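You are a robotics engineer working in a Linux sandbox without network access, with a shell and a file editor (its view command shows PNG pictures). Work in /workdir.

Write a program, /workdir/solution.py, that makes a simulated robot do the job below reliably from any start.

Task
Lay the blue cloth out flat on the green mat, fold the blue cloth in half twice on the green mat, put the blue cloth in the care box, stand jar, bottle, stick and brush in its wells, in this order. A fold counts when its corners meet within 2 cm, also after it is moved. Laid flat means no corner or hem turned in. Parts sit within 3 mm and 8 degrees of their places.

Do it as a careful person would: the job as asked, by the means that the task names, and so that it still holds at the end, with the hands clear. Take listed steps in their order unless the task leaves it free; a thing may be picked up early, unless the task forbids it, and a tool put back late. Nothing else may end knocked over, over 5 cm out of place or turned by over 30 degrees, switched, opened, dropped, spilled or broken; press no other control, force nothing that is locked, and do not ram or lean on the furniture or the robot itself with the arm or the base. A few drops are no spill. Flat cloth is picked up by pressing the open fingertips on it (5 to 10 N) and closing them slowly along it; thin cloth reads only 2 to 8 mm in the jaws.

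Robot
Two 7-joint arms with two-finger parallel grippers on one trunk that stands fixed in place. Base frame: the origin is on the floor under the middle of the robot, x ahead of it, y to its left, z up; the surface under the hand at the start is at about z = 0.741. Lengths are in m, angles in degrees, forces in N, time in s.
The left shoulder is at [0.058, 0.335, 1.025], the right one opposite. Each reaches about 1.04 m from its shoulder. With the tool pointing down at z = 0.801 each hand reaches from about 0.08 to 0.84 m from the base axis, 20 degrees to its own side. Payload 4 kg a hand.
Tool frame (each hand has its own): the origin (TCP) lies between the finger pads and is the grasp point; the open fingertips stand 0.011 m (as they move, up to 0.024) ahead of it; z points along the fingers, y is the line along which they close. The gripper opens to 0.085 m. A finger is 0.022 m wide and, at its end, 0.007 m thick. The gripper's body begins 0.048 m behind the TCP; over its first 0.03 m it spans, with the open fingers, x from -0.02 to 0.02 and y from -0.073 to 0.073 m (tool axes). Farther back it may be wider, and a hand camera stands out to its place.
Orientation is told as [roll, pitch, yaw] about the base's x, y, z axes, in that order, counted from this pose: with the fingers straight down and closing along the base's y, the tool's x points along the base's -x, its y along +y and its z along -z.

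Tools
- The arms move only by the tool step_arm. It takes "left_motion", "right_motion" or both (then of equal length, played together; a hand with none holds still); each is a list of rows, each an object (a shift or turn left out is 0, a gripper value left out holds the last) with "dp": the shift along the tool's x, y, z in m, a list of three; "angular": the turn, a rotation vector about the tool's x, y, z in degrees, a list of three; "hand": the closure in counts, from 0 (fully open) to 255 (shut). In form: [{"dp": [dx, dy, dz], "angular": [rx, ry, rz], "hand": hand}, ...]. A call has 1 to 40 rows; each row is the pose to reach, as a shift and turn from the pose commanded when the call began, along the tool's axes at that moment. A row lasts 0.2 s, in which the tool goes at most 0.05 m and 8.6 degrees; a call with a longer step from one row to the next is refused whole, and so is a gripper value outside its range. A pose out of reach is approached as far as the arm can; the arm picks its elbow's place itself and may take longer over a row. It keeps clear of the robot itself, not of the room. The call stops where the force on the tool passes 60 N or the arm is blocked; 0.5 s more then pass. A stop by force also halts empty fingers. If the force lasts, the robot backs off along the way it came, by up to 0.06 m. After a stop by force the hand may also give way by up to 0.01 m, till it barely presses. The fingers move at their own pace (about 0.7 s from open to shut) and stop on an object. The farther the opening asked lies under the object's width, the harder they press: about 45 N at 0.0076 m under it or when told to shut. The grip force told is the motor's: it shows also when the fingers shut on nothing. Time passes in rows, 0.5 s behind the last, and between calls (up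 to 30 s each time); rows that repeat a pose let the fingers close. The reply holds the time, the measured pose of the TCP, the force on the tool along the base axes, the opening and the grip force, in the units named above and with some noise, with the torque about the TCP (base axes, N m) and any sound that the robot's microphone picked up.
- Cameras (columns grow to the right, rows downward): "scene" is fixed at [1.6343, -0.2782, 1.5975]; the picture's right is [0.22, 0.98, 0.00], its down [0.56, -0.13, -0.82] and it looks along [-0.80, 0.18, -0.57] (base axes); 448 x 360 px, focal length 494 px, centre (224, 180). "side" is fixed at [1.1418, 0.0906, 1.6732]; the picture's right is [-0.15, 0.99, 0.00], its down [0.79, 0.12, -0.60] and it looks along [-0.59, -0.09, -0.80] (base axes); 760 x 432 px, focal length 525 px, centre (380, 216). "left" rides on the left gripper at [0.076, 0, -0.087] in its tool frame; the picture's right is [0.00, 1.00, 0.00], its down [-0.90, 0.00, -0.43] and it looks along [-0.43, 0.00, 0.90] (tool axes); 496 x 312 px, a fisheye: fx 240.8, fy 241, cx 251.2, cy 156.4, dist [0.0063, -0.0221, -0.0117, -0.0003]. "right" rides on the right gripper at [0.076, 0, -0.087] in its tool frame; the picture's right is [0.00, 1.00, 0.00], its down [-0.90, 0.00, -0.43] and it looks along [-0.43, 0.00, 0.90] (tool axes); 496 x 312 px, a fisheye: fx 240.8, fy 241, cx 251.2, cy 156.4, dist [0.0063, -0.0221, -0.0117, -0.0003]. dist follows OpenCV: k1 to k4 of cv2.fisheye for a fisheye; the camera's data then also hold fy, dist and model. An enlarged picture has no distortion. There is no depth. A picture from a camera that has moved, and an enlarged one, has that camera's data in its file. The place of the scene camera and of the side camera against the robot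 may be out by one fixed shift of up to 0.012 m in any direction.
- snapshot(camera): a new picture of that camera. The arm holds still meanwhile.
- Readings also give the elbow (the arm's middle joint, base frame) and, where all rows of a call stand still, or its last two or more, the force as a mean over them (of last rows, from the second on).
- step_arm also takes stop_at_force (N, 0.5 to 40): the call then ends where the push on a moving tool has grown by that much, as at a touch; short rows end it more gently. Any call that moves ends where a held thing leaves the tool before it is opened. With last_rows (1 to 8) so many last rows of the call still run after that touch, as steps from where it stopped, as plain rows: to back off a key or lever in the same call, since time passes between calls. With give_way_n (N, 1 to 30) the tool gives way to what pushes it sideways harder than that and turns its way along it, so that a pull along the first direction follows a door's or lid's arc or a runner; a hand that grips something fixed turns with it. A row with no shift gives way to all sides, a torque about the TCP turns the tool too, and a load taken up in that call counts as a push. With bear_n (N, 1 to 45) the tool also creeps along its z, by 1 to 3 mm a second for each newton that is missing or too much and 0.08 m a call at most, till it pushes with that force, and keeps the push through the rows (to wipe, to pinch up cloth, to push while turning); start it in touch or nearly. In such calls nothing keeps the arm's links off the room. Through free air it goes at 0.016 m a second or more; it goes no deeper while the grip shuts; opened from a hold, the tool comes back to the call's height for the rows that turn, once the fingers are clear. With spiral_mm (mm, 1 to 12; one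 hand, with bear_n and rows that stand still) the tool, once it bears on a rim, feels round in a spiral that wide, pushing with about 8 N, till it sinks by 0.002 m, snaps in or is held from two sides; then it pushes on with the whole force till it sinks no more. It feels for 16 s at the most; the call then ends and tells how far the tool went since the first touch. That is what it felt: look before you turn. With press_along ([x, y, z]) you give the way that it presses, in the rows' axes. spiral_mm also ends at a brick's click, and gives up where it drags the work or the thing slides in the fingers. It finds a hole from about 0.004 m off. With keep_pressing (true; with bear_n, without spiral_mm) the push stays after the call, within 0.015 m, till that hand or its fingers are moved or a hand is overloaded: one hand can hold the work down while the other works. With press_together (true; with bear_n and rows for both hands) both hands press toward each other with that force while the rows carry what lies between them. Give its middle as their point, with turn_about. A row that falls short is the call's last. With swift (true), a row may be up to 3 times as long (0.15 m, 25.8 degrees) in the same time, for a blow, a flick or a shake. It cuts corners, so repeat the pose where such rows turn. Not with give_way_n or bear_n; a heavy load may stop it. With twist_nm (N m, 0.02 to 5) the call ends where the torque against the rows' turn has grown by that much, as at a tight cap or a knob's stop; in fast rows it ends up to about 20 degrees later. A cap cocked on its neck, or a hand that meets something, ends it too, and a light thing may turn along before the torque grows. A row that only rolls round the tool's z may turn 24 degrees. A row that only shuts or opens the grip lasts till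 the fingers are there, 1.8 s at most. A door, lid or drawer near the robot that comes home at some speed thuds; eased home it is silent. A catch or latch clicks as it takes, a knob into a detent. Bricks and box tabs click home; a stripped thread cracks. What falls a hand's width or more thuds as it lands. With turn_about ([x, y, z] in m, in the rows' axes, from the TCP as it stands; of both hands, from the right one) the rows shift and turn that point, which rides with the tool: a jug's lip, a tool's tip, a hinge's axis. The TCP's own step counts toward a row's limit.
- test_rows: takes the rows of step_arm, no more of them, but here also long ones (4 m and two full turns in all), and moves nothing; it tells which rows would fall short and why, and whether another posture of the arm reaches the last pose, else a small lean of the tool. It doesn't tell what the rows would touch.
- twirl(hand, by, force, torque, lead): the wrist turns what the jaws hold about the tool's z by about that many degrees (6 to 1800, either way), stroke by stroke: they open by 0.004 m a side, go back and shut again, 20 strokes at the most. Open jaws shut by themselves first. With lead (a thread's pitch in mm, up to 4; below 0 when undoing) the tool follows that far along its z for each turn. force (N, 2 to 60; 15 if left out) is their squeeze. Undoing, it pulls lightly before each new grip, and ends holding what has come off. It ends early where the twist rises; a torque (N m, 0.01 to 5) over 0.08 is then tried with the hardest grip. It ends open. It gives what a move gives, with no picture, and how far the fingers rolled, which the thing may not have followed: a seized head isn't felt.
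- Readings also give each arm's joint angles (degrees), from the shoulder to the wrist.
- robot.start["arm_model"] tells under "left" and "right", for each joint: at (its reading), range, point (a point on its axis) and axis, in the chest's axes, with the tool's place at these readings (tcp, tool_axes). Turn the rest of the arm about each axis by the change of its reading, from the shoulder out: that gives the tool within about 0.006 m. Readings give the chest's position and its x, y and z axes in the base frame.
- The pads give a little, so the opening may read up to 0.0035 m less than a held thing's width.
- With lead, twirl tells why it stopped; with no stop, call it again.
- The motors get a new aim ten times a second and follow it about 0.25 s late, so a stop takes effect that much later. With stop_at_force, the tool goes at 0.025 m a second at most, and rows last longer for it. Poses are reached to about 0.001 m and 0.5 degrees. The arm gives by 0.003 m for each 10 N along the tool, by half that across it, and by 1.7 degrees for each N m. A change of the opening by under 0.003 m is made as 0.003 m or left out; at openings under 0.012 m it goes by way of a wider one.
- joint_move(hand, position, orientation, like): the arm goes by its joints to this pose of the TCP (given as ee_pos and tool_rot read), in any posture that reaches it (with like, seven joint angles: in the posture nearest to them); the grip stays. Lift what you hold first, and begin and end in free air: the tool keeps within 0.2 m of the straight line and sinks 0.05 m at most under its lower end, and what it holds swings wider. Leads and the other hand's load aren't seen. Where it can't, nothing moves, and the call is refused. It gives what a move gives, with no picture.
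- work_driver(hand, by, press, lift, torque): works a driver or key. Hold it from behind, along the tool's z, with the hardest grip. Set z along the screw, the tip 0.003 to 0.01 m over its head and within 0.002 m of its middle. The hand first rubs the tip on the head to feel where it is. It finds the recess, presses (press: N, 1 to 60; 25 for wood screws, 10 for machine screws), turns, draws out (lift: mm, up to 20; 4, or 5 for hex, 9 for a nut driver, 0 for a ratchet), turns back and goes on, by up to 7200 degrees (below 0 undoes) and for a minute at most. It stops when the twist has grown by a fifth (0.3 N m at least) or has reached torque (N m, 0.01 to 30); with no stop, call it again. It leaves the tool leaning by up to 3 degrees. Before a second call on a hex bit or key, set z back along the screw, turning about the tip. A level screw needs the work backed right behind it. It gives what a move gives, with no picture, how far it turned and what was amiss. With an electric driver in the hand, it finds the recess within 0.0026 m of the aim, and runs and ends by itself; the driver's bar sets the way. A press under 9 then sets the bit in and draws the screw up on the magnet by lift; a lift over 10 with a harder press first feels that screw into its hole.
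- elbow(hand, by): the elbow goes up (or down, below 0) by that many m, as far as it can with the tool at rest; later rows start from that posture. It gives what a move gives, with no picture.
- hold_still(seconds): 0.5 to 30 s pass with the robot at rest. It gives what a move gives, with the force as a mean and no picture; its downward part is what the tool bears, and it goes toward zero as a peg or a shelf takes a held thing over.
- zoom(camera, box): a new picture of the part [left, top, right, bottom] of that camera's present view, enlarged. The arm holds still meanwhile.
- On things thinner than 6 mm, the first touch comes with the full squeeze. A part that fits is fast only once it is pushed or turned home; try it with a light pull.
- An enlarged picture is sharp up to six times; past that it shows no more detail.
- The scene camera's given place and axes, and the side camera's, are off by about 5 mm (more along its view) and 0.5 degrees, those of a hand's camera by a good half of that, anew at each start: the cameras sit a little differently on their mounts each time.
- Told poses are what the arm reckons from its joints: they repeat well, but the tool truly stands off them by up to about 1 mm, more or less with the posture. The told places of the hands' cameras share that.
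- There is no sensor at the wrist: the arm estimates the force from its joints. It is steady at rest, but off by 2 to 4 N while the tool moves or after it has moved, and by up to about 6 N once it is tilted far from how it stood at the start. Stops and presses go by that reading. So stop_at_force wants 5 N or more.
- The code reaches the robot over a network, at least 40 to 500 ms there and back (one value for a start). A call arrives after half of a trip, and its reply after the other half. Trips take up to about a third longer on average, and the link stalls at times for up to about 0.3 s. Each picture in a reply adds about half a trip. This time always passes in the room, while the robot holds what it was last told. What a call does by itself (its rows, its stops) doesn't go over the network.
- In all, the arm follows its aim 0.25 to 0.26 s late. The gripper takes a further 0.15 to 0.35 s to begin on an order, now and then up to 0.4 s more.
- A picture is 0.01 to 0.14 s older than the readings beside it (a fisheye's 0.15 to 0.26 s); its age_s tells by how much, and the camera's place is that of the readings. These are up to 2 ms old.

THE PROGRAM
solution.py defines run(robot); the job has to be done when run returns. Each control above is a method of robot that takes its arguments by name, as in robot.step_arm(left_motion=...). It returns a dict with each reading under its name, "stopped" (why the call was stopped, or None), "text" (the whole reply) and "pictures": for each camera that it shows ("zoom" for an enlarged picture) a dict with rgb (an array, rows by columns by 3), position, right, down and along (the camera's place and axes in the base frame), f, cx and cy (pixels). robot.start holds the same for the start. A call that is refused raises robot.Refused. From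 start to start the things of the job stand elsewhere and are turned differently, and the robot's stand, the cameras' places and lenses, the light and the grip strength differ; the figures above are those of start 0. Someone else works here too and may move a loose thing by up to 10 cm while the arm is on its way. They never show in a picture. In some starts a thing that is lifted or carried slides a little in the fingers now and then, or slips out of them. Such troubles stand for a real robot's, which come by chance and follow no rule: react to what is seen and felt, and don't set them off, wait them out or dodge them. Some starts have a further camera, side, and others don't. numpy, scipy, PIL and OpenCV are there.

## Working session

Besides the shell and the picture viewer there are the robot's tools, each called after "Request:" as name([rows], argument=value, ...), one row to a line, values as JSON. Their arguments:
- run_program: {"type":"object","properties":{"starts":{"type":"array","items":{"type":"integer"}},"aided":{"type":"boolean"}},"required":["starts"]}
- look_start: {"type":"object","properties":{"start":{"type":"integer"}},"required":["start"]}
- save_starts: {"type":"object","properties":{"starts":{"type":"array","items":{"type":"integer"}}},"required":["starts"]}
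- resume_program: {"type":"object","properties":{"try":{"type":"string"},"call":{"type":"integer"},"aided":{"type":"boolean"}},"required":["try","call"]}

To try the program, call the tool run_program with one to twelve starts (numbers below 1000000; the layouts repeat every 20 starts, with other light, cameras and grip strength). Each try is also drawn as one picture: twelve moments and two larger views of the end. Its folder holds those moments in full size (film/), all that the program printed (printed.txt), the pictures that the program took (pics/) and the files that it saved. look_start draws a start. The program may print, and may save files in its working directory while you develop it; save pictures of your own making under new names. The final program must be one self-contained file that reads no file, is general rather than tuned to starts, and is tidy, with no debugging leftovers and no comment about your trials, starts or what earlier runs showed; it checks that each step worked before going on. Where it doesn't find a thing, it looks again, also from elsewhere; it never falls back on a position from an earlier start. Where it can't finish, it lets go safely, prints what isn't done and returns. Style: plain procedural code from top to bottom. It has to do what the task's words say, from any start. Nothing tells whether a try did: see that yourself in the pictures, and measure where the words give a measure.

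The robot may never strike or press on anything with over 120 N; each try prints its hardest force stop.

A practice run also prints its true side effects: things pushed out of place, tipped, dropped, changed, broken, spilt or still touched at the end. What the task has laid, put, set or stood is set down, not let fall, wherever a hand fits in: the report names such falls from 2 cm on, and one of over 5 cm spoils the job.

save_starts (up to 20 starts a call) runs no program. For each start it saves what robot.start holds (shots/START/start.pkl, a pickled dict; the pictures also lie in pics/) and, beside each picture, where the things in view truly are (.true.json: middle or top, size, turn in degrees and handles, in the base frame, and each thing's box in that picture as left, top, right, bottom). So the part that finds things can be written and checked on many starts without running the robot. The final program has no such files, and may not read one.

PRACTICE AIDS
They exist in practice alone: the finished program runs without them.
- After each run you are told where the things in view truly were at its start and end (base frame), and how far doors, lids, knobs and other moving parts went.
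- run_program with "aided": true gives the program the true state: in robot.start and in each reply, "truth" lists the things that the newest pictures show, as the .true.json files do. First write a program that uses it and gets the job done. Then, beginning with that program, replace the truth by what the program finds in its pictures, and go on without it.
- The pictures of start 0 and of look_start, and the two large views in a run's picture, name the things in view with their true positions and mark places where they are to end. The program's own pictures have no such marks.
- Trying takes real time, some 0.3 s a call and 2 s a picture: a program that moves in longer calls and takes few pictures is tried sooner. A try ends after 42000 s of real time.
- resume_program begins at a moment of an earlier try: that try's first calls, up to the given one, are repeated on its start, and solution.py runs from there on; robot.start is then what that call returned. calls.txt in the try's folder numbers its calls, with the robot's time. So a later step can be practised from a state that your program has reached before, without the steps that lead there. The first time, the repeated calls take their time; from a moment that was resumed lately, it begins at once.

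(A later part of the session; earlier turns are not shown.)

Request:
run_program(starts=[212,213,214,215,216,217,218,219,220,221,222,223])

```text
start 212: the program ran to its end; ended at 724 s after 316 calls; force stops 0; side effects: none; picture: runs/053_start212/film.png
truly, at the start (base frame, m): blue cloth middle [0.713, 0.323, 0.759], its own corners [[0.598, 0.373, 0.741], [0.691, 0.337, 0.74], [0.861, 0.322, 0.741], [0.672, 0.295, 0.741]], 27% lying open; green mat top [0.61, 0.0, 0.741], turned -90.0 degrees; care box top [0.615, -0.345, 0.746], turned -90.0 degrees; polish jar middle [0.488, 0.265, 0.763], turned -58.0 degrees; dip bottle middle [0.478, 0.441, 0.777], turned 162.0 degrees; rouge stick middle [0.429, 0.347, 0.769], turned -129.0 degrees; dusting brush middle [0.505, 0.332, 0.777], turned -176.0 degrees; walnut care box middle [0.58, -0.345, 0.755], turned -90.0 degrees
truly, at the end (base frame, m): blue cloth middle [0.615, -0.34, 0.749], its own corners [[0.694, -0.263, 0.753], [0.685, -0.269, 0.755], [0.685, -0.27, 0.747], [0.688, -0.264, 0.748]], 26% lying open; green mat top [0.61, 0.0, 0.741], turned -90.0 degrees; care box top [0.615, -0.345, 0.746], turned -90.0 degrees; polish jar middle [0.476, -0.273, 0.773], turned -59.0 degrees; dip bottle middle [0.477, -0.332, 0.787], turned 162.0 degrees; rouge stick middle [0.477, -0.382, 0.779], turned -130.0 degrees; dusting brush middle [0.476, -0.428, 0.787], turned -175.0 degrees; walnut care box middle [0.58, -0.345, 0.755], turned -90.0 degrees

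start 213: the program ran to its end; ended at 900 s after 457 calls; force stops 0; side effects: none; picture: runs/053_start213/film.png
truly, at the start (base frame, m): blue cloth middle [0.749, 0.252, 0.758], its own corners [[0.657, 0.335, 0.748], [0.724, 0.258, 0.74], [0.906, 0.21, 0.741], [0.673, 0.228, 0.744]], 30% lying open; green mat top [0.61, 0.0, 0.741], turned -90.0 degrees; care box top [0.615, -0.345, 0.746], turned -90.0 degrees; polish jar middle [0.689, 0.389, 0.763], turned -101.0 degrees; dip bottle middle [0.574, 0.256, 0.777], turned 81.0 degrees; rouge stick middle [0.492, 0.294, 0.769], turned -165.0 degrees; dusting brush middle [0.452, 0.439, 0.777], turned 69.0 degrees; walnut care box middle [0.58, -0.345, 0.755], turned -90.0 degrees
truly, at the end (base frame, m): blue cloth middle [0.617, -0.341, 0.749], its own corners [[0.693, -0.264, 0.75], [0.678, -0.267, 0.75], [0.692, -0.272, 0.747], [0.691, -0.267, 0.749]], 27% lying open; green mat top [0.61, 0.0, 0.741], turned -90.0 degrees; care box top [0.616, -0.345, 0.746], turned -90.0 degrees; polish jar middle [0.478, -0.273, 0.773], turned -100.0 degrees; dip bottle middle [0.478, -0.332, 0.787], turned 81.0 degrees; rouge stick middle [0.478, -0.382, 0.779], turned -165.0 degrees; dusting brush middle [0.477, -0.427, 0.787], turned 68.0 degrees; walnut care box middle [0.58, -0.345, 0.755], turned -90.0 degrees

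start 214: the program ran to its end; ended at 647 s after 326 calls; force stops 0; side effects: none; picture: runs/053_start214/film.png
truly, at the start (base frame, m): blue cloth middle [0.784, 0.129, 0.759], its own corners [[0.684, 0.187, 0.741], [0.757, 0.134, 0.741], [0.944, 0.111, 0.741], [0.74, 0.118, 0.755]], 24% lying open; green mat top [0.66, -0.1, 0.741], turned -90.0 degrees; care box top [0.665, -0.445, 0.746], turned -90.0 degrees; polish jar middle [0.49, 0.242, 0.763], turned -56.0 degrees; dip bottle middle [0.589, 0.166, 0.777], turned 71.0 degrees; rouge stick middle [0.728, 0.282, 0.769], turned 176.0 degrees; dusting brush middle [0.498, 0.157, 0.777], turned 17.0 degrees; walnut care box middle [0.63, -0.445, 0.755], turned -90.0 degrees
truly, at the end (base frame, m): blue cloth middle [0.664, -0.441, 0.749], its own corners [[0.741, -0.364, 0.751], [0.732, -0.366, 0.751], [0.74, -0.372, 0.747], [0.738, -0.366, 0.747]], 26% lying open; green mat top [0.66, -0.1, 0.741], turned -90.0 degrees; care box top [0.665, -0.445, 0.746], turned -90.0 degrees; polish jar middle [0.526, -0.374, 0.773], turned -57.0 degrees; dip bottle middle [0.526, -0.433, 0.787], turned 71.0 degrees; rouge stick middle [0.526, -0.482, 0.779], turned 175.0 degrees; dusting brush middle [0.526, -0.528, 0.787], turned 17.0 degrees; walnut care box middle [0.63, -0.445, 0.755], turned -90.0 degrees

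start 215: the program ran to its end; ended at 838 s after 403 calls; force stops 0; side effects: none; picture: runs/053_start215/film.png
truly, at the start (base frame, m): blue cloth middle [0.669, 0.289, 0.757], its own corners [[0.546, 0.298, 0.741], [0.644, 0.286, 0.741], [0.816, 0.35, 0.741], [0.64, 0.222, 0.741]], 27% lying open; green mat top [0.51, 0.0, 0.741], turned -90.0 degrees; care box top [0.515, -0.345, 0.746], turned -90.0 degrees; polish jar middle [0.366, 0.422, 0.763], turned 30.0 degrees; dip bottle middle [0.473, 0.307, 0.777], turned -124.0 degrees; rouge stick middle [0.308, 0.346, 0.769], turned -153.0 degrees; dusting brush middle [0.321, 0.244, 0.777], turned -41.0 degrees; walnut care box middle [0.48, -0.345, 0.755], turned -90.0 degrees
truly, at the end (base frame, m): blue cloth middle [0.522, -0.344, 0.749], its own corners [[0.602, -0.271, 0.749], [0.598, -0.277, 0.75], [0.598, -0.283, 0.747], [0.601, -0.273, 0.747]], 26% lying open; green mat top [0.51, 0.0, 0.741], turned -90.0 degrees; care box top [0.515, -0.345, 0.746], turned -90.0 degrees; polish jar middle [0.376, -0.273, 0.773], turned 30.0 degrees; dip bottle middle [0.376, -0.333, 0.787], turned -123.0 degrees; rouge stick middle [0.377, -0.382, 0.779], turned -153.0 degrees; dusting brush middle [0.376, -0.427, 0.787], turned -41.0 degrees; walnut care box middle [0.48, -0.345, 0.755], turned -90.0 degrees

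start 216: the program ran to its end; ended at 871 s after 459 calls; force stops 0; side effects: none; picture: runs/053_start216/film.png
truly, at the start (base frame, m): blue cloth middle [0.63, 0.254, 0.762], its own corners [[0.535, 0.315, 0.741], [0.631, 0.268, 0.741], [0.769, 0.227, 0.741], [0.576, 0.26, 0.768]], 21% lying open; green mat top [0.51, -0.05, 0.741], turned -90.0 degrees; care box top [0.515, -0.395, 0.746], turned -90.0 degrees; polish jar middle [0.454, 0.294, 0.763], turned -1.0 degrees; dip bottle middle [0.498, 0.218, 0.777], turned 175.0 degrees; rouge stick middle [0.495, 0.349, 0.769], turned 155.0 degrees; dusting brush middle [0.365, 0.316, 0.777], turned 23.0 degrees; walnut care box middle [0.48, -0.395, 0.755], turned -90.0 degrees
truly, at the end (base frame, m): blue cloth middle [0.51, -0.392, 0.749], its own corners [[0.592, -0.318, 0.749], [0.574, -0.319, 0.753], [0.583, -0.321, 0.747], [0.59, -0.317, 0.747]], 26% lying open; green mat top [0.51, -0.05, 0.741], turned -90.0 degrees; care box top [0.515, -0.395, 0.746], turned -90.0 degrees; polish jar middle [0.376, -0.322, 0.773], turned -3.0 degrees; dip bottle middle [0.377, -0.381, 0.787], turned 174.0 degrees; rouge stick middle [0.377, -0.432, 0.779], turned 155.0 degrees; dusting brush middle [0.375, -0.477, 0.787], turned 24.0 degrees; walnut care box middle [0.48, -0.395, 0.755], turned -90.0 degrees

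start 217: the program ran to its end; ended at 598 s after 309 calls; force stops 0; side effects: none; picture: runs/053_start217/film.png
truly, at the start (base frame, m): blue cloth middle [0.613, 0.266, 0.759], its own corners [[0.501, 0.292, 0.741], [0.598, 0.26, 0.741], [0.76, 0.239, 0.741], [0.581, 0.205, 0.742]], 25% lying open; green mat top [0.51, 0.0, 0.741], turned -90.0 degrees; care box top [0.515, -0.345, 0.746], turned -90.0 degrees; polish jar middle [0.437, 0.299, 0.763], turned 124.0 degrees; dip bottle middle [0.368, 0.442, 0.777], turned 24.0 degrees; rouge stick middle [0.33, 0.316, 0.769], turned -4.0 degrees; dusting brush middle [0.459, 0.395, 0.777], turned 49.0 degrees
truly, at the end (base frame, m): blue cloth middle [0.518, -0.342, 0.749], its own corners [[0.592, -0.265, 0.749], [0.587, -0.269, 0.75], [0.594, -0.272, 0.747], [0.591, -0.266, 0.747]], 27% lying open; green mat top [0.51, 0.0, 0.741], turned -90.0 degrees; care box top [0.516, -0.345, 0.746], turned -90.0 degrees; polish jar middle [0.376, -0.274, 0.773], turned 124.0 degrees; dip bottle middle [0.376, -0.333, 0.787], turned 25.0 degrees; rouge stick middle [0.376, -0.382, 0.779], turned -5.0 degrees; dusting brush middle [0.376, -0.426, 0.787], turned 49.0 degrees; walnut care box middle [0.48, -0.345, 0.755], turned -90.0 degrees

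start 218: the program ran to its end; ended at 484 s after 259 calls; force stops 0; side effects: none; picture: runs/053_start218/film.png
truly, at the start (base frame, m): blue cloth middle [0.674, 0.253, 0.756], its own corners [[0.553, 0.274, 0.741], [0.65, 0.244, 0.741], [0.796, 0.306, 0.741], [0.668, 0.153, 0.741]], 27% lying open; green mat top [0.56, -0.1, 0.741], turned -90.0 degrees; care box top [0.565, -0.445, 0.746], turned -90.0 degrees; polish jar middle [0.523, 0.321, 0.763], turned 146.0 degrees; dip bottle middle [0.53, 0.16, 0.777], turned 143.0 degrees; rouge stick middle [0.449, 0.274, 0.769], turned 174.0 degrees; dusting brush middle [0.38, 0.194, 0.777], turned -115.0 degrees; walnut care box middle [0.53, -0.445, 0.755], turned -90.0 degrees
truly, at the end (base frame, m): blue cloth middle [0.565, -0.442, 0.749], its own corners [[0.646, -0.369, 0.752], [0.631, -0.369, 0.749], [0.641, -0.372, 0.747], [0.634, -0.367, 0.747]], 26% lying open; green mat top [0.56, -0.1, 0.741], turned -90.0 degrees; care box top [0.565, -0.445, 0.746], turned -90.0 degrees; polish jar middle [0.424, -0.375, 0.773], turned 153.0 degrees; dip bottle middle [0.426, -0.434, 0.787], turned 136.0 degrees; rouge stick middle [0.426, -0.484, 0.779], turned 174.0 degrees; dusting brush middle [0.426, -0.529, 0.787], turned -116.0 degrees; walnut care box middle [0.529, -0.446, 0.755], turned -90.0 degrees

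start 219: the program ran to its end; ended at 936 s after 479 calls; force stops 0; side effects: none; picture: runs/053_start219/film.png
truly, at the start (base frame, m): blue cloth middle [0.799, 0.238, 0.756], its own corners [[0.698, 0.295, 0.741], [0.78, 0.246, 0.741], [0.955, 0.207, 0.741], [0.766, 0.155, 0.743]], 25% lying open; green mat top [0.66, 0.0, 0.741], turned -90.0 degrees; care box top [0.665, -0.345, 0.746], turned -90.0 degrees; polish jar middle [0.554, 0.43, 0.763], turned -158.0 degrees; dip bottle middle [0.68, 0.409, 0.777], turned 107.0 degrees; rouge stick middle [0.649, 0.263, 0.769], turned 64.0 degrees; dusting brush middle [0.485, 0.46, 0.777], turned -1.0 degrees; walnut care box middle [0.63, -0.345, 0.755], turned -90.0 degrees
truly, at the end (base frame, m): blue cloth middle [0.667, -0.341, 0.749], its own corners [[0.741, -0.267, 0.749], [0.721, -0.28, 0.751], [0.739, -0.273, 0.747], [0.742, -0.266, 0.748]], 27% lying open; green mat top [0.66, 0.0, 0.741], turned -90.0 degrees; care box top [0.666, -0.345, 0.746], turned -90.0 degrees; polish jar middle [0.527, -0.274, 0.773], turned -153.0 degrees; dip bottle middle [0.527, -0.333, 0.787], turned 106.0 degrees; rouge stick middle [0.527, -0.383, 0.779], turned 63.0 degrees; dusting brush middle [0.526, -0.428, 0.787], turned -1.0 degrees; walnut care box middle [0.63, -0.345, 0.755], turned -90.0 degrees

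start 220: the program ran to its end; ended at 514 s after 276 calls; force stops 0; side effects: none; picture: runs/053_start220/film.png
truly, at the start (base frame, m): blue cloth middle [0.78, 0.292, 0.759], its own corners [[0.661, 0.288, 0.741], [0.763, 0.268, 0.741], [0.91, 0.366, 0.741], [0.758, 0.218, 0.741]], 27% lying open; green mat top [0.61, 0.0, 0.741], turned -90.0 degrees; care box top [0.615, -0.345, 0.746], turned -90.0 degrees; polish jar middle [0.505, 0.229, 0.764], turned 25.0 degrees; dip bottle middle [0.521, 0.35, 0.777], turned 100.0 degrees; rouge stick middle [0.405, 0.465, 0.769], turned -119.0 degrees; dusting brush middle [0.518, 0.285, 0.777], turned -69.0 degrees; walnut care box middle [0.58, -0.345, 0.755], turned -90.0 degrees
truly, at the end (base frame, m): blue cloth middle [0.615, -0.341, 0.749], its own corners [[0.692, -0.265, 0.758], [0.679, -0.267, 0.753], [0.692, -0.272, 0.747], [0.685, -0.266, 0.747]], 27% lying open; green mat top [0.61, 0.0, 0.741], turned -90.0 degrees; care box top [0.616, -0.345, 0.746], turned -90.0 degrees; polish jar middle [0.477, -0.273, 0.773], turned 25.0 degrees; dip bottle middle [0.476, -0.332, 0.787], turned 99.0 degrees; rouge stick middle [0.477, -0.382, 0.779], turned -119.0 degrees; dusting brush middle [0.475, -0.426, 0.787], turned -69.0 degrees; walnut care box middle [0.58, -0.345, 0.755], turned -90.0 degrees

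start 221: the program ran to its end; ended at 744 s after 365 calls; force stops 0; side effects: none; picture: runs/053_start221/film.png
truly, at the start (base frame, m): blue cloth middle [0.753, 0.34, 0.758], its own corners [[0.637, 0.357, 0.741], [0.737, 0.341, 0.741], [0.877, 0.406, 0.741], [0.726, 0.272, 0.741]], 26% lying open; green mat top [0.61, 0.05, 0.741], turned -90.0 degrees; care box top [0.615, -0.295, 0.746], turned -90.0 degrees; polish jar middle [0.519, 0.359, 0.763], turned 53.0 degrees; dip bottle middle [0.66, 0.492, 0.777], turned -113.0 degrees; rouge stick middle [0.456, 0.497, 0.769], turned 116.0 degrees; dusting brush middle [0.512, 0.42, 0.777], turned 12.0 degrees; walnut care box middle [0.58, -0.295, 0.755], turned -90.0 degrees
truly, at the end (base frame, m): blue cloth middle [0.615, -0.291, 0.749], its own corners [[0.695, -0.216, 0.75], [0.682, -0.219, 0.753], [0.687, -0.221, 0.747], [0.684, -0.217, 0.747]], 27% lying open; green mat top [0.61, 0.05, 0.741], turned -90.0 degrees; care box top [0.616, -0.295, 0.746], turned -90.0 degrees; polish jar middle [0.477, -0.224, 0.773], turned 50.0 degrees; dip bottle middle [0.477, -0.283, 0.787], turned -115.0 degrees; rouge stick middle [0.477, -0.332, 0.779], turned 117.0 degrees; dusting brush middle [0.477, -0.378, 0.787], turned 10.0 degrees; walnut care box middle [0.58, -0.295, 0.755], turned -90.0 degrees

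start 222: the program ran to its end; ended at 573 s after 283 calls; force stops 0; side effects: none; picture: runs/053_start222/film.png
truly, at the start (base frame, m): blue cloth middle [0.689, 0.198, 0.759], its own corners [[0.575, 0.231, 0.741], [0.663, 0.201, 0.74], [0.843, 0.229, 0.741], [0.653, 0.122, 0.741]], 28% lying open; green mat top [0.56, -0.1, 0.741], turned -90.0 degrees; care box top [0.565, -0.445, 0.746], turned -90.0 degrees; polish jar middle [0.515, 0.188, 0.763], turned 91.0 degrees; dip bottle middle [0.401, 0.339, 0.777], turned 24.0 degrees; rouge stick middle [0.5, 0.245, 0.769], turned 130.0 degrees; dusting brush middle [0.446, 0.227, 0.777], turned -143.0 degrees; walnut care box middle [0.53, -0.445, 0.755], turned -90.0 degrees
truly, at the end (base frame, m): blue cloth middle [0.566, -0.44, 0.749], its own corners [[0.643, -0.365, 0.748], [0.634, -0.367, 0.749], [0.641, -0.371, 0.747], [0.639, -0.368, 0.747]], 27% lying open; green mat top [0.56, -0.1, 0.741], turned -90.0 degrees; care box top [0.565, -0.445, 0.746], turned -90.0 degrees; polish jar middle [0.427, -0.373, 0.773], turned 91.0 degrees; dip bottle middle [0.427, -0.431, 0.787], turned 25.0 degrees; rouge stick middle [0.427, -0.483, 0.779], turned 130.0 degrees; dusting brush middle [0.426, -0.528, 0.787], turned -143.0 degrees; walnut care box middle [0.53, -0.445, 0.755], turned -90.0 degrees

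start 223: the program ran to its end; ended at 449 s after 235 calls; force stops 0; side effects: none; picture: runs/053_start223/film.png
truly, at the start (base frame, m): blue cloth middle [0.662, 0.196, 0.76], its own corners [[0.535, 0.237, 0.743], [0.641, 0.211, 0.741], [0.783, 0.225, 0.741], [0.626, 0.105, 0.742]], 28% lying open; green mat top [0.56, -0.05, 0.741], turned -90.0 degrees; care box top [0.565, -0.395, 0.746], turned -90.0 degrees; polish jar middle [0.419, 0.383, 0.763], turned 174.0 degrees; dip bottle middle [0.533, 0.378, 0.777], turned 17.0 degrees; rouge stick middle [0.445, 0.229, 0.769], turned 25.0 degrees; dusting brush middle [0.377, 0.237, 0.777], turned -53.0 degrees; walnut care box middle [0.53, -0.395, 0.755], turned -90.0 degrees
truly, at the end (base frame, m): blue cloth middle [0.565, -0.39, 0.749], its own corners [[0.642, -0.315, 0.752], [0.633, -0.315, 0.757], [0.639, -0.322, 0.747], [0.639, -0.319, 0.748]], 27% lying open; green mat top [0.56, -0.05, 0.741], turned -90.0 degrees; care box top [0.565, -0.395, 0.746], turned -90.0 degrees; polish jar middle [0.426, -0.324, 0.773], turned 173.0 degrees; dip bottle middle [0.427, -0.382, 0.787], turned 16.0 degrees; rouge stick middle [0.427, -0.433, 0.779], turned 26.0 degrees; dusting brush middle [0.426, -0.477, 0.787], turned -54.0 degrees; walnut care box middle [0.53, -0.395, 0.755], turned -90.0 degrees
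```

```bash
cd /workdir; cat tmp/w30.py; cat src/f_fold.py; ls runs/053_start219/pics | grep png | tr '\n' ' '
```

```text
# contact sheet of a final-build try's pictures: python3 tmp/w30.py RUN START t0 t1 [W] [COLS]
import sys,glob,os,cv2,numpy as np,json
run,start,t0,t1=sys.argv[1],sys.argv[2],float(sys.argv[3]),float(sys.argv[4]); W=int(sys.argv[5]) if len(sys.argv)>5 else 300; C=int(sys.argv[6]) if len(sys.argv)>6 else 5
d=f'/workdir/runs/{int(run):03d}_start{start}'
calls=[l.split() for l in open(d+'/calls.txt')]; calls=[(int(c[0]),float(c[1])) for c in calls if c[3] in('zoom','snapshot')]
pics=[p for p in sorted(glob.glob(d+'/pics/*.png'),key=lambda p:int(os.path.basename(p).split('_')[0])) if not os.path.basename(p).startswith('000')]
assert len(pics)==len(calls),(len(pics),len(calls))
T=[]
for (n,t),p in zip(calls,pics):
    if t0<=t<=t1:
        im=cv2.imread(p); s=W/max(im.shape[:2]); im=cv2.resize(im,None,fx=s,fy=s,interpolation=cv2.INTER_AREA); o=np.zeros((W,W,3),np.uint8); o[:im.shape[0],:im.shape[1]]=im[:W,:W]
        cv2.putText(o,f'{n} {t:.0f}s {os.path.basename(p)[:3]}',(3,14),0,0.5,(0,255,255),1); T.append(o)
T+=[np.zeros((W,W,3),np.uint8)]*(-len(T)%C)
cv2.imwrite('/workdir/tmp/t.png',np.vstack([np.hstack(T[i:i+C]) for i in range(0,len(T),C)])); print(len(T))

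# ---------------------------------------------------------------- folding

BOTH_LAYERS = 0.0025    # least opening of fingers that hold two hems


def facing(cloth, way=0):
    """The cloth's corners as seen along this way: near right, far right, far left, near left."""
    corners = quadrangle(cloth)
    return np.roll(corners, -np.argmin(corners @ unit(way + 45)), 0)


def side_lengths(corners):
    return norm(corners - np.roll(corners, 1, 0))


def slip_off(way, depth):
    """Open the leaning fingers a little and draw them off the crease."""
    set_grip(HANDS, 0.022)
    profile = ((depth + 0.015, 0.02, 1), (depth + 0.02, 0.08, 0.5))
    move({hand: [reaching(hand, pose(hand)[:3] + [*back * way, rise], pose(hand)[3], pose(hand)[4:] * share)
                 for back, rise, share in profile] for hand in HANDS}, speed=0.1)


def fold_once(cloth):
    """Lift the flat cloth by its middle line and lay it down double."""
    corners = facing(cloth)
    longest = side_lengths(corners).max()
    ends = {}
    for hand, (near, far) in {LEFT: corners[[3, 2]], RIGHT: corners[[0, 1]]}.items():
        slack = longest - norm(far - near)                  # it lies behind the hem by which the cloth was hung
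        ends[hand] = (near + far) / 2 + slack / 2 * state['hung by'] + [0.001 * (hand == LEFT), 0]
    line, empty = angle(ends[LEFT] - ends[RIGHT]), HANDS
    for inset in (0.017, 0.022, 0.028):
        if empty:
            pinch({hand: touch_pose(hand, ends[hand] - SIGN[hand] * inset * unit(line), line - 90 + 90 * SIGN[hand])
                   for hand in empty})
            empty = [hand for hand in HANDS if not holding(hand)]
    if empty:
        return False
    hold = grasp()
    half = np.mean([norm(corners[1] - corners[0]), norm(corners[2] - corners[3])]) / 2
    spot = on_mat([0.5, -0.15], [0.115, 0.04])
    foot, length = spot + [half / 2, 0], half - PINCH / 2
    state['cloth'] = spot
    if not (carry(hold, (hold['middle'], length + 0.03, 0)) and swing(hold, foot + [0.03, 0], length + 0.025, 90)
            and lay(hold, foot, unit(180), length, 0.015, lean=32)):
        return False
    slip_off(unit(180), 0.02)
    return True


def hem_below(hem, out, asides):
    """Where the right hand sees the cloth end on the table, on lines so far beside this point of a hem.

    None if it sees bare mat up to its fingers.
    """
    offsets = np.linspace(-0.035, 0.035, 71)
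    strip = hem + offsets[:, None, None] * out + np.array(asides)[:, None] * square_to(out)
    peek('tag', 'under')
    rows = blue(plan(close_up(RIGHT, above(hem), 0.06), strip)).mean(1) > 0.7
    return hem + offsets[rows].max() * out if rows.sum() > 3 else None


def bare_lower_hem(crease, hem, line, skew):
    """Slide the doubled cloth's upper hem back a little, and aside by its skew, while the left hand pins the crease.

    Gives the middle of the lower hem then, or None.
    """
    out, left = unit(line), unit(line + 90)
    pin = {LEFT: touch_pose(LEFT, crease + 0.018 * out, line, lean=28)}
    upper, shift = hem - skew * left, skew * left - 0.015 * out
    for _ in range(3):
        if not land({**pin, RIGHT: touch_pose(RIGHT, upper - (PAD + 0.002) * out, line)}, PINCH):
            return None
        stroke({LEFT: np.zeros(2), RIGHT: shift}, 5)
        go(RIGHT, raised(RIGHT, pose(RIGHT), 0.02), reaching(RIGHT, above(hem - 0.015 * out, 0.05), line, -15 * out),
           speed=0.1, settle=2)
        hem = hem_below(hem, out, [-0.027, -0.022, 0.022, 0.027])
        if hem is None:
            return None
        pin, upper = {}, upper + shift
        bared = (hem - upper) @ out
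        peek('say', 'bared', bared, skew, corner_truth(0))
        if bared > 0.008:
            return hem
        shift = (bared - 0.014) * out
    return None


def take_hems(hem, line):
    """Pinch both hems of the doubled cloth with the right hand; tells whether it has them, and lets go if not.

    A plain pinch takes the upper layer alone. So the fingers come down aslant, with only their outer edges on the
    bared strip of the lower one.
    """
    out = unit(line)
    if not land({RIGHT: touch_pose(RIGHT, hem - (PAD - 0.001) * out, line, lean=-20)}, PINCH):
        return False
    gather([RIGHT])
    peek('say', 'gripped', reading(RIGHT, 'grip_width'), corner_truth(0))
    low = pose(RIGHT)
    go(RIGHT, raised(RIGHT, shifted(low, *(-0.002 * out), 0, 0, *(-17 * out - low[4:])), 0.025), speed=0.1, settle=2)
    seen = hem_below(hem, out, [-0.006, 0, 0.006])
    peek('say', 'under', low[4:], seen is None or (seen - hem) @ out, reading(RIGHT, 'grip_width'))
    go(RIGHT, shifted(low, 0, 0, 0.002), speed=0.1)
    thick = holding(RIGHT) and reading(RIGHT, 'grip_width') > BOTH_LAYERS - 0.0001 * state['hangs']
    if thick and (seen is None or (hem - seen) @ out > 0.01):
        return True
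    press([RIGHT], 5)
    knead(np.linspace(0.013, PINCH + 0.01, 7), {RIGHT: np.zeros((7, 2))}, 5)
    return False


def lift_double(cloth):
    """Take the doubled cloth by the middle of its hems and of its crease; gives the hold, or None."""
    corners = facing(cloth)
    line = angle(corners[2] - corners[1] + corners[3] - corners[0]) - 90
    skew = np.clip(side_lengths(corners) @ [-0.6, -0.6, 1.2, -0.6], 0, 0.014)      # hems out of line span more
    crease, hem = corners[[0, 3]].mean(0), corners[1:3].mean(0) + skew / 2 * unit(line + 90)
    hem = bare_lower_hem(crease, hem, line, skew)
    if hem is None or not take_hems(hem, line):
        return None
    press([LEFT])
    gather([LEFT])
    lift([LEFT], 0.02)
    if not holding(LEFT):
        pinch({LEFT: touch_pose(LEFT, crease + 0.015 * unit(line), line, lean=25)})
    peek('say', 'double', reading(LEFT, 'grip_width'), reading(RIGHT, 'grip_width'))
    return grasp(keep_lean=True) if held(HANDS) else None


def fold_twice(cloth):
    """Lift the doubled cloth by both ends of its short middle line and lay it down in four layers."""
    corners = facing(cloth)
    hold = lift_double(cloth)
    if hold is None:
        return False
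    half = np.mean([norm(corners[2] - corners[1]), norm(corners[3] - corners[0])]) / 2
    spot, way, drag = on_mat([0.6, 0], [0.045, 0.04]), unit(225), 0.045
    foot, length = spot - (half / 2 + drag) * way, half - PINCH / 2
    state['cloth'] = spot
    if not (carry(hold, (hold['middle'], length + 0.035, 0), speed=0.1)
            and swing(hold, foot - 0.02 * way, length + 0.02, 135)):
        return False
    peek('say', 'level', hang_truth(hold))
    if not lay(hold, foot, way, length, 0.018, lean=32, drag=drag):
        return False
    slip_off(way, 0.04)
    return True


def inner_hem(pic, corner, side, inward):
    """Distance and slope, against one side of a corner, of the innermost hem that shows as a dark line."""
    depths, runs = np.arange(-0.006, 0.056, 0.0005), np.arange(0.02, 0.07, 0.001)
    slopes, dark = np.linspace(-0.24, 0.24, 17), []
    for slope in slopes:
        strip = plan(pic, corner + depths[:, None, None] * inward + runs[:, None] * (side + slope * inward))
        shade = ndimage.gaussian_filter(np.log(strip[..., 2] + 10), (1.5, 3))
        groove = np.minimum(np.roll(shade, 6, 0), np.roll(shade, -6, 0)) - shade
        on_cloth = ndimage.minimum_filter1d(blue(strip), 15, axis=0, mode='constant')
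        dark.append(np.clip(groove * on_cloth, -0.02, 0.02).mean(1))
    best = np.max(dark, 0)
    found = np.nonzero((best > 0.006 + 0.1 * depths) & (best == ndimage.maximum_filter1d(best, 13)))[0]
    return (depths[found[-1]], slopes[np.argmax(dark, 0)[found[-1]]]) if len(found) else (0, 0)


def top_corner(pic, corners, k):
    """The top layer's corner at an open corner of the folded cloth, and the way from it to the lower ones."""
    sides = np.array([along(corners[j] - corners[k]) for j in (k - 1, k + 1)])
    (a, m), (b, n) = inner_hem(pic, corners[k], *sides), inner_hem(pic, corners[k], *sides[::-1])
    gap = -np.linalg.solve([[-m, 1], [1, -n]], [a, b]) @ sides
    return corners[k] - gap, gap


def corners_apart(cloth, way, which):
    """How far the top layer of the folded cloth stays from these corners, counted as seen along the way."""
    peek('say', 'top', top_corner(cloth['pic'], facing(cloth, way), 1)[1], cloth_truth(), corner_truth(way))
    return max(norm(top_corner(cloth['pic'], facing(cloth, way), k)[1]) for k in which)


def take_open_side(cloth, inset):
    """Pinch the top of the twice folded cloth at both ends of its open side; tells whether the hands have just that."""
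    corners = facing(cloth, 45)
    line = along(corners[2] - corners[1])
    ends = corners[2] - inset * line, top_corner(cloth['pic'], corners, 1)[0] + 0.017 * line
    left, right = (well_inside(cloth, end + 0.04 * square_to(line), 0.015) for end in ends)
    heading = angle(-line)
    choices = [{LEFT: touch_pose(LEFT, left, heading, lean=lean), RIGHT: touch_pose(RIGHT, right, heading + turn)}
               for lean in (28, 34, 40) for turn in (0, 15, 30)]
    choices = [poses for poses in choices if apart(poses)]
    return len(choices) > 0 and pinch(choices[0]) and max(reading(hand, 'grip_width') for hand in HANDS) < 0.0046


def undo_second_fold(cloth):
    """Hang the twice folded cloth from the open side of its top layer and lay it down double again."""
    for inset in (0.017, 0.022, 0.027):
        if take_open_side(cloth, inset):
            hold, way, length = grasp(keep_lean=True), unit(70), HEM - 0.04
            state['cloth'] = on_mat([0.52, 0], [0.07, 0.02])
            foot = state['cloth'] - (HEM / 2 + 0.03) * way
            if (carry(hold, (hold['middle'] - 0.1 * way, length + 0.02, 0))
                    and swing(hold, foot - 0.03 * way, length + 0.03, 160)):
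                lay(hold, foot, way, length, 0.02, drag=0.03)
            break
        let_go()
        cloth = look_at_cloth(radius=0.16)
    let_go()


def tow(start, heading, goal, way, trail):
    """Places and headings of a hand that tows a thing, trailing by so much, round a smooth bend to the goal."""
    first, last = start - trail * heading, goal - trail * way
    pull = 0.4 * norm(last - first)
    t = np.linspace(0, 1, 12)[:, None]
    a, b = first + pull * heading, last - pull * way
    track = (1 - t) ** 3 * first + 3 * t * (1 - t) * ((1 - t) * a + t * b) + t ** 3 * last
    tangents = (1 - t) ** 2 * (a - first) + 2 * t * (1 - t) * (b - a) + t ** 2 * (last - b)
    return track + trail * tangents / norm(tangents)[:, None], angle(tangents.T)


def stow_cloth(cloth, attempt):
    """Take the folded cloth by the middle of its last crease and draw it over the box's side into its compartment."""
    corners = facing(cloth, 45)
    crease = corners[[0, 3]].mean(0)
    inward = along(corners[1:3].mean(0) - crease)
    if not nip(RIGHT, crease, inward, 0.009 + 0.002 * attempt):
        return False
    middle, out = compartment()
    way = -square_to(out)
    places, headings = tow(pose(RIGHT)[:2], -inward, middle - 0.135 * way, way, 0.09)
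    heights = np.interp(np.linspace(0, 1, len(places)), [0, 0.2, 0.6, 1], [0.008, 0.04, 0.045, 0.08])
    go(RIGHT, *[reaching(RIGHT, above(place, height), heading + 90)
                for place, height, heading in zip(places, heights, headings)], speed=0.07, spin=25)
    peek('tow', above(pose(RIGHT)), 0.18)
    if not holding(RIGHT):
        return False
    raise_elbows([RIGHT])
    note_wells(snapshot(RIGHT), middle - 0.14 * out, 0.2)
    middle, out = compartment()
    way = -square_to(out)
    profile = ((-0.11, 0.08), (-0.04, 0.08), (0.025, 0.05), (0.056, 0.02), (0.064, BOX_FLOOR + 0.005))
    go(RIGHT, *[reaching(RIGHT, above(middle + ahead * way, height), angle(out)) for ahead, height in profile],
       speed=0.06)
    peek('towed', above(middle), 0.15)
    widths = np.r_[np.linspace(0.013, 0.024, 3), 0.024, 0.024]
    step({RIGHT: [shifted(pose(RIGHT), *(0.3 * w * way)) for w in np.r_[0, widths[:-1]]]}, {RIGHT: widths})
    lift([RIGHT], 0.08)
    state['cloth'] = middle
    return True
000_left.png 000_right.png 000_scene.png 000_side.png 002_left.png 004_right.png 006_left.png 007_right.png 010_left.png 011_right.png 016_zoom.png 021_zoom.png 023_zoom.png 026_zoom.png 027_scene.png 029_zoom.png 042_zoom.png 052_zoom.png 071_zoom.png 080_zoom.png 090_zoom.png 098_zoom.png 108_zoom.png 124_zoom.png 134_zoom.png 144_zoom.png 152_zoom.png 169_zoom.png 178_zoom.png 187_zoom.png 195_zoom.png 204_zoom.png 211_zoom.png 223_zoom.png 238_zoom.png 248_zoom.png 257_zoom.png 265_zoom.png 273_zoom.png 291_zoom.png 299_zoom.png 308_zoom.png 317_zoom.png 324_zoom.png 337_zoom.png 345_zoom.png 352_zoom.png 364_zoom.png 371_right.png 376_zoom.png 378_zoom.png 380_zoom.png 383_zoom.png 390_zoom.png 392_zoom.png 394_zoom.png 403_zoom.png 417_zoom.png 419_zoom.png 421_zoom.png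 423_zoom.png 433_zoom.png 440_zoom.png 442_zoom.png 451_zoom.png 461_zoom.png 468_zoom.png 470_zoom.png 480_zoom.png 488_zoom.png 495_zoom.png 497_zoom.png 507_zoom.png 515_zoom.png 522_zoom.png 524_zoom.png 526_zoom.png 528_zoom.png 530_zoom.png 
```

View /workdir/runs/053_start219/film.png

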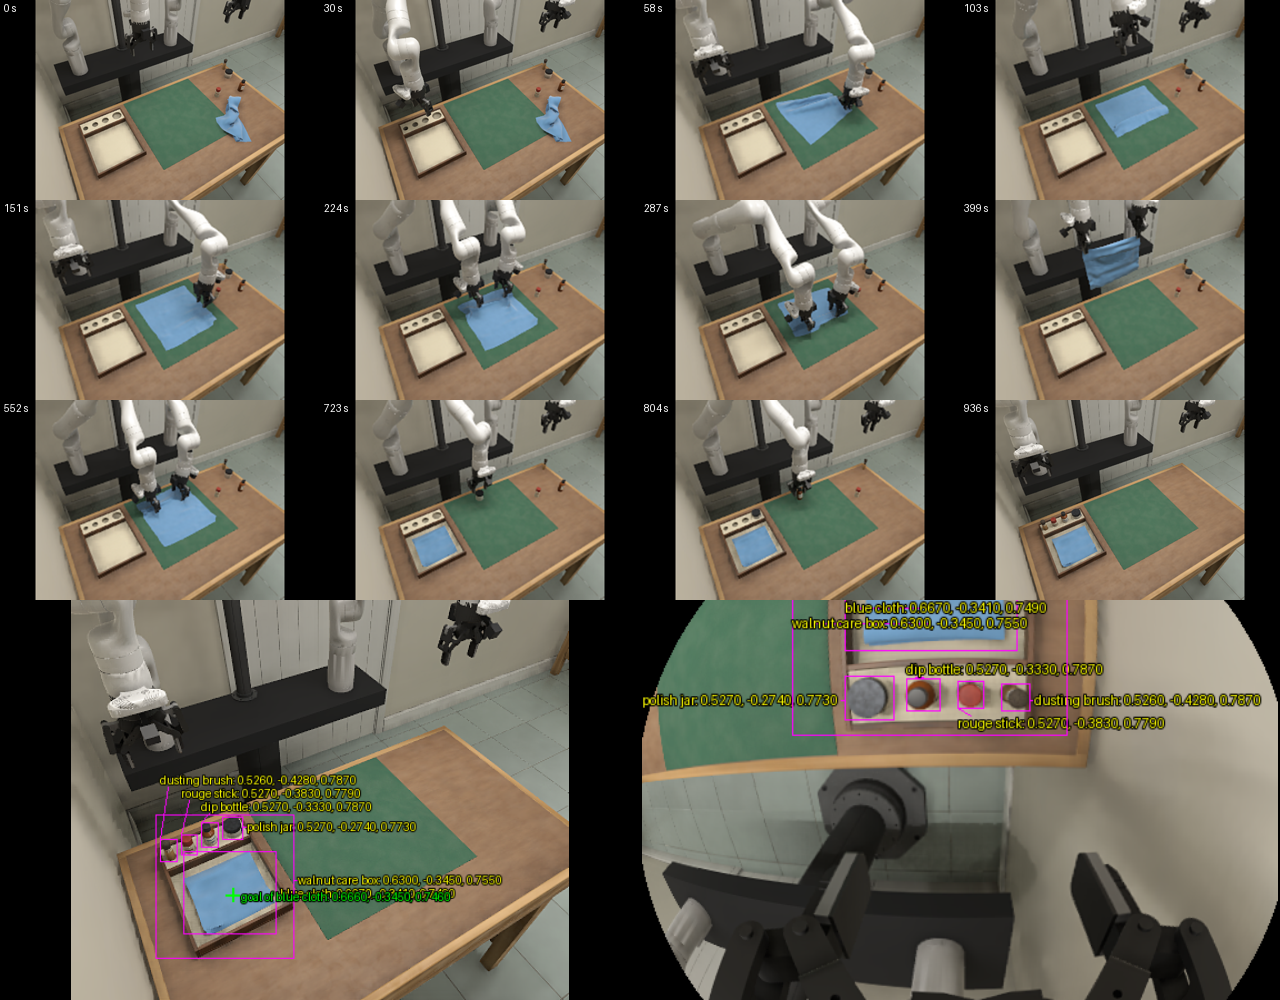

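```bash
cd /workdir; python3 - <<'E'
import cv2,numpy as np
ims=[cv2.resize(cv2.imread(f'runs/053_start219/pics/{n}_zoom.png'),(496,496)) for n in (308,317,324,337,345,352,364,376,378)]
cv2.imwrite('tmp/t.png',np.vstack([np.hstack(ims[i:i+3]) for i in (0,3,6)]))
E
cat src/c_outline.py
```

```text
# ---------------------------------------------------------------- seeing the cloth

PITCH = 0.0015          # of the cloth's plan views
SPACING = 0.004         # of the points on its outline
HEM = 0.31              # rough length of a hem


def cloth_in(pic, centre, half=0.36):
    """The cloth's middle, area and outline (counterclockwise) in a picture, and whether all of it shows."""
    places = grid(centre, half, PITCH)
    view = plan(pic, places)
    mask = largest(blue(view))
    if mask.sum() * PITCH ** 2 < 0.004:
        return None
    border = max(cv2.findContours(mask.astype(np.uint8), cv2.RETR_EXTERNAL, cv2.CHAIN_APPROX_NONE)[0], key=len)[:, 0]
    line = ndimage.gaussian_filter1d(places[border[:, 1], border[:, 0]], 1.2, axis=0, mode='wrap')
    if np.sum(line[:, 0] * np.roll(line[:, 1], -1) - line[:, 1] * np.roll(line[:, 0], -1)) < 0:
        line = line[::-1]
    line = np.vstack([line, line[:1]])
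    arc = np.r_[0, np.cumsum(norm(np.diff(line, axis=0)))]
    marks = np.linspace(0, arc[-1], int(arc[-1] / SPACING), endpoint=False)
    seen = ndimage.binary_erosion(view.sum(-1) > 0, iterations=4)
    return {'middle': places[mask].mean(0), 'area': mask.sum() * PITCH ** 2, 'whole': not (mask & ~seen).any(),
            'outline': np.stack([np.interp(marks, arc, line[:, k]) for k in (0, 1)], 1), 'pic': pic,
            'depth': ndimage.distance_transform_edt(mask) * PITCH, 'origin': places[0, 0]}


def inside(cloth, points):
    """How far these points lie inside the cloth's outline."""
    cells = (np.asarray(points) - cloth['origin']) / PITCH
    return ndimage.map_coordinates(cloth['depth'], np.moveaxis(cells, -1, 0), order=1)


def turning(outline, reach):
    """The angle by which the outline turns left at each point, judged from so many points on either side."""
    return wrap(angle((np.roll(outline, -reach, 0) - outline).T) - angle((outline - np.roll(outline, reach, 0)).T))


def sharpest(turn, least):
    """The points at which an outline turns most, and by at least so much."""
    return np.nonzero((turn > least) & (turn == ndimage.maximum_filter1d(turn, 11, mode='wrap')))[0]


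def hems(cloth):
    """Stretches of the outline that may be a hem between two corners, the likeliest first."""
    outline = cloth['outline']
    count = len(outline)
    turn = turning(outline, 5)
    inward = unit(angle((np.roll(outline, -5, 0) - np.roll(outline, 5, 0)).T) + 90).T
    thin = inside(cloth, outline + 0.05 * inward) < 0.03
    notches = sharpest(-turn, 15)
    corners = {i: min(turn[i], 85, 190 - turn[i]) / 85 for i in sharpest(turn, 35)}
    starts = {**{(i + 4) % count: 0.4 for i in notches}, **corners}
    ends = {**{(i - 4) % count: 0.4 for i in notches}, **corners}
    found = []
    for i, first in starts.items():
        for j, last in ends.items():
            between = np.arange(i, i + (j - i) % count + 1) % count
            length = len(between) * SPACING
            if 0.12 < length < 0.46 and norm(outline[i] - outline[j]) > 0.1:
                bends = turn[between[7:-7]]
                flaws = max(bends.max() - 30, 0) / 130 + max(-bends.min() - 12, 0) / 45 + 2 * thin[between[7:-7]].mean()
                misfit = max((HEM - 0.02 - length) / 0.12, (length - HEM - 0.02) / 0.05, 0)
                found.append((first + last - flaws - misfit + 3 * min(length - HEM, 0), outline[between]))
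    return sorted(found, key=lambda hem: -hem[0])


def quadrangle(cloth):
    """Corners (counterclockwise) of the four straight lines that fit the outline."""
    outline = cloth['outline']
    middle, sides, turn = cv2.minAreaRect(outline.astype(np.float32))
    lines = []
    for k in range(4):
        out = unit(turn + 90 * k)
        u, v = (outline - middle) @ square_to(out), (outline - middle) @ out
        part = np.abs(u) / sides[1 - k % 2] < 0.87 * v / sides[k % 2]
        if part.sum() < 5:
            part = v > np.median(v)
        weights = np.ones(part.sum())
        for _ in range(6):
            fit = np.polyfit(u[part], v[part], 1, w=weights)
            weights = 1 / np.hypot(v[part] - np.polyval(fit, u[part]), 0.002)
        normal = out - fit[0] * square_to(out)
        lines.append([*normal, fit[1] + normal @ middle])
    lines = np.array(lines)
    return np.array([np.linalg.solve(lines[[k - 1, k], :2], lines[[k - 1, k], 2]) for k in range(4)])


def missing(cloth):
    """How far the cloth stays from each corner of its quadrangle."""
    return norm(quadrangle(cloth)[:, None] - cloth['outline']).min(1)


def threads(cloth):
    """Lines across the cloth along its weave: how much shorter each is than on a flat square, and its two ends."""
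    corners, share = quadrangle(cloth), np.linspace(0, 1, 9)[:, None, None]
    ends = np.vstack([corners[[0, 3]] * (1 - share) + corners[[1, 2]] * share,
                      corners[[0, 1]] * (1 - share) + corners[[3, 2]] * share])
    ends = cloth['outline'][np.argmin(norm(ends[:, :, None] - cloth['outline']), -1)]
    lengths = norm(ends[:, 0] - ends[:, 1])
    return np.clip(np.percentile(lengths, 80), HEM, 1.05 * HEM) - lengths, ends


def lies_flat(cloth, tolerance):
    """Whether the cloth lies on the mat as a full square, with no corner or hem turned in."""
    return (cloth['area'] > 0.98 * HEM ** 2 and threads(cloth)[0].max() < tolerance
            and missing(cloth).max() < 0.7 * tolerance
            and np.abs(cloth['outline'] - state['mat']).max() < state['mat size'])


def roughness(cloth, hem):
    """How sharply the shading changes on the band behind this hem."""
    band = hem[5:-5, None] + np.arange(0.012, 0.075, 0.002)[:, None] * square_to(along(hem[-1] - hem[0]))
    shade = ndimage.gaussian_filter(np.log(plan(cloth['pic'], band).sum(-1) + 10), 1)
    return np.percentile(np.hypot(*np.gradient(shade)) * (inside(cloth, band) > 0.008), 95)


def damage(cloth, hem):
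    """How far the corners at this hem's ends are out of true, once the cloth lies nearly open."""
    if cloth['area'] < 0.8 * HEM ** 2:
        return 0
    corners = quadrangle(cloth)
    faults = missing(cloth) + 0.001 * np.abs(turning(corners, 1) - 90)
    return sum(faults[np.argmin(norm(corners - end))] for end in hem[[0, -1]])


def look_at_cloth(hand=None, radius=0.25):
    """Look down on the cloth, from wherever it takes to see all of it. With a hand given, the other stays put."""
    best = None
    for attempt in range(4):
        centre = state['cloth']
        eye = hand or nearer_hand(centre)
        view = look_pose(eye, above(centre), min(radius * 1.9 + 0.03 * attempt, 0.52))
        goals = {eye: view} if hand else {**{other: rest_pose(other) for other in HANDS}, eye: view}
        travel(goals, grip={other: FULL for other in goals}, settle=1)
        cloth = cloth_in(close_up(eye, above(centre), radius * (1 + 0.15 * attempt)), centre)
        if cloth and cloth['whole'] and norm(cloth['outline'] - centre).max() < 1.25 * radius * (1 + 0.15 * attempt):
            state['cloth'] = cloth['middle']
            return cloth
        best = cloth or best
        cloth = cloth_in(snapshot(eye), centre, 0.6) or cloth_in(snapshot('scene'), state['mat'], 0.6)
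        if cloth:
            state['cloth'] = cloth['middle']
    if best is None:
        raise Trouble('the cloth was not found')
    return best


def find_cloth():
    """Take down roughly where the cloth lies, looking round the table if the fixed camera does not show it."""
    cloth = cloth_in(snapshot('scene'), state['mat'], 0.6)
    for attempt in range(12):
        if cloth:
            state['cloth'] = cloth['middle']
            return
        cloth = cloth_in(*look_round(state['mat'], attempt))
    raise Trouble('the cloth was not found')


def pleat_on(cloth, tip, out):
    """How far behind this point of a hem the picture shows the inner edge of a pleat."""
    depths = np.arange(0.008, 0.13, 0.001)
    strip = tip - depths[:, None, None] * out + np.linspace(-0.02, 0.02, 21)[:, None] * square_to(out)
    shade = np.where(inside(cloth, strip) > 0.004, np.log(plan(cloth['pic'], strip).sum(-1) + 10), np.nan)
    steps = np.nan_to_num(np.diff(shade, axis=0)).mean(1)
    edges = np.abs(ndimage.gaussian_filter1d(steps, 2))
    return depths[np.nonzero(edges >= 0.6 * edges.max())[0][-1]]
```

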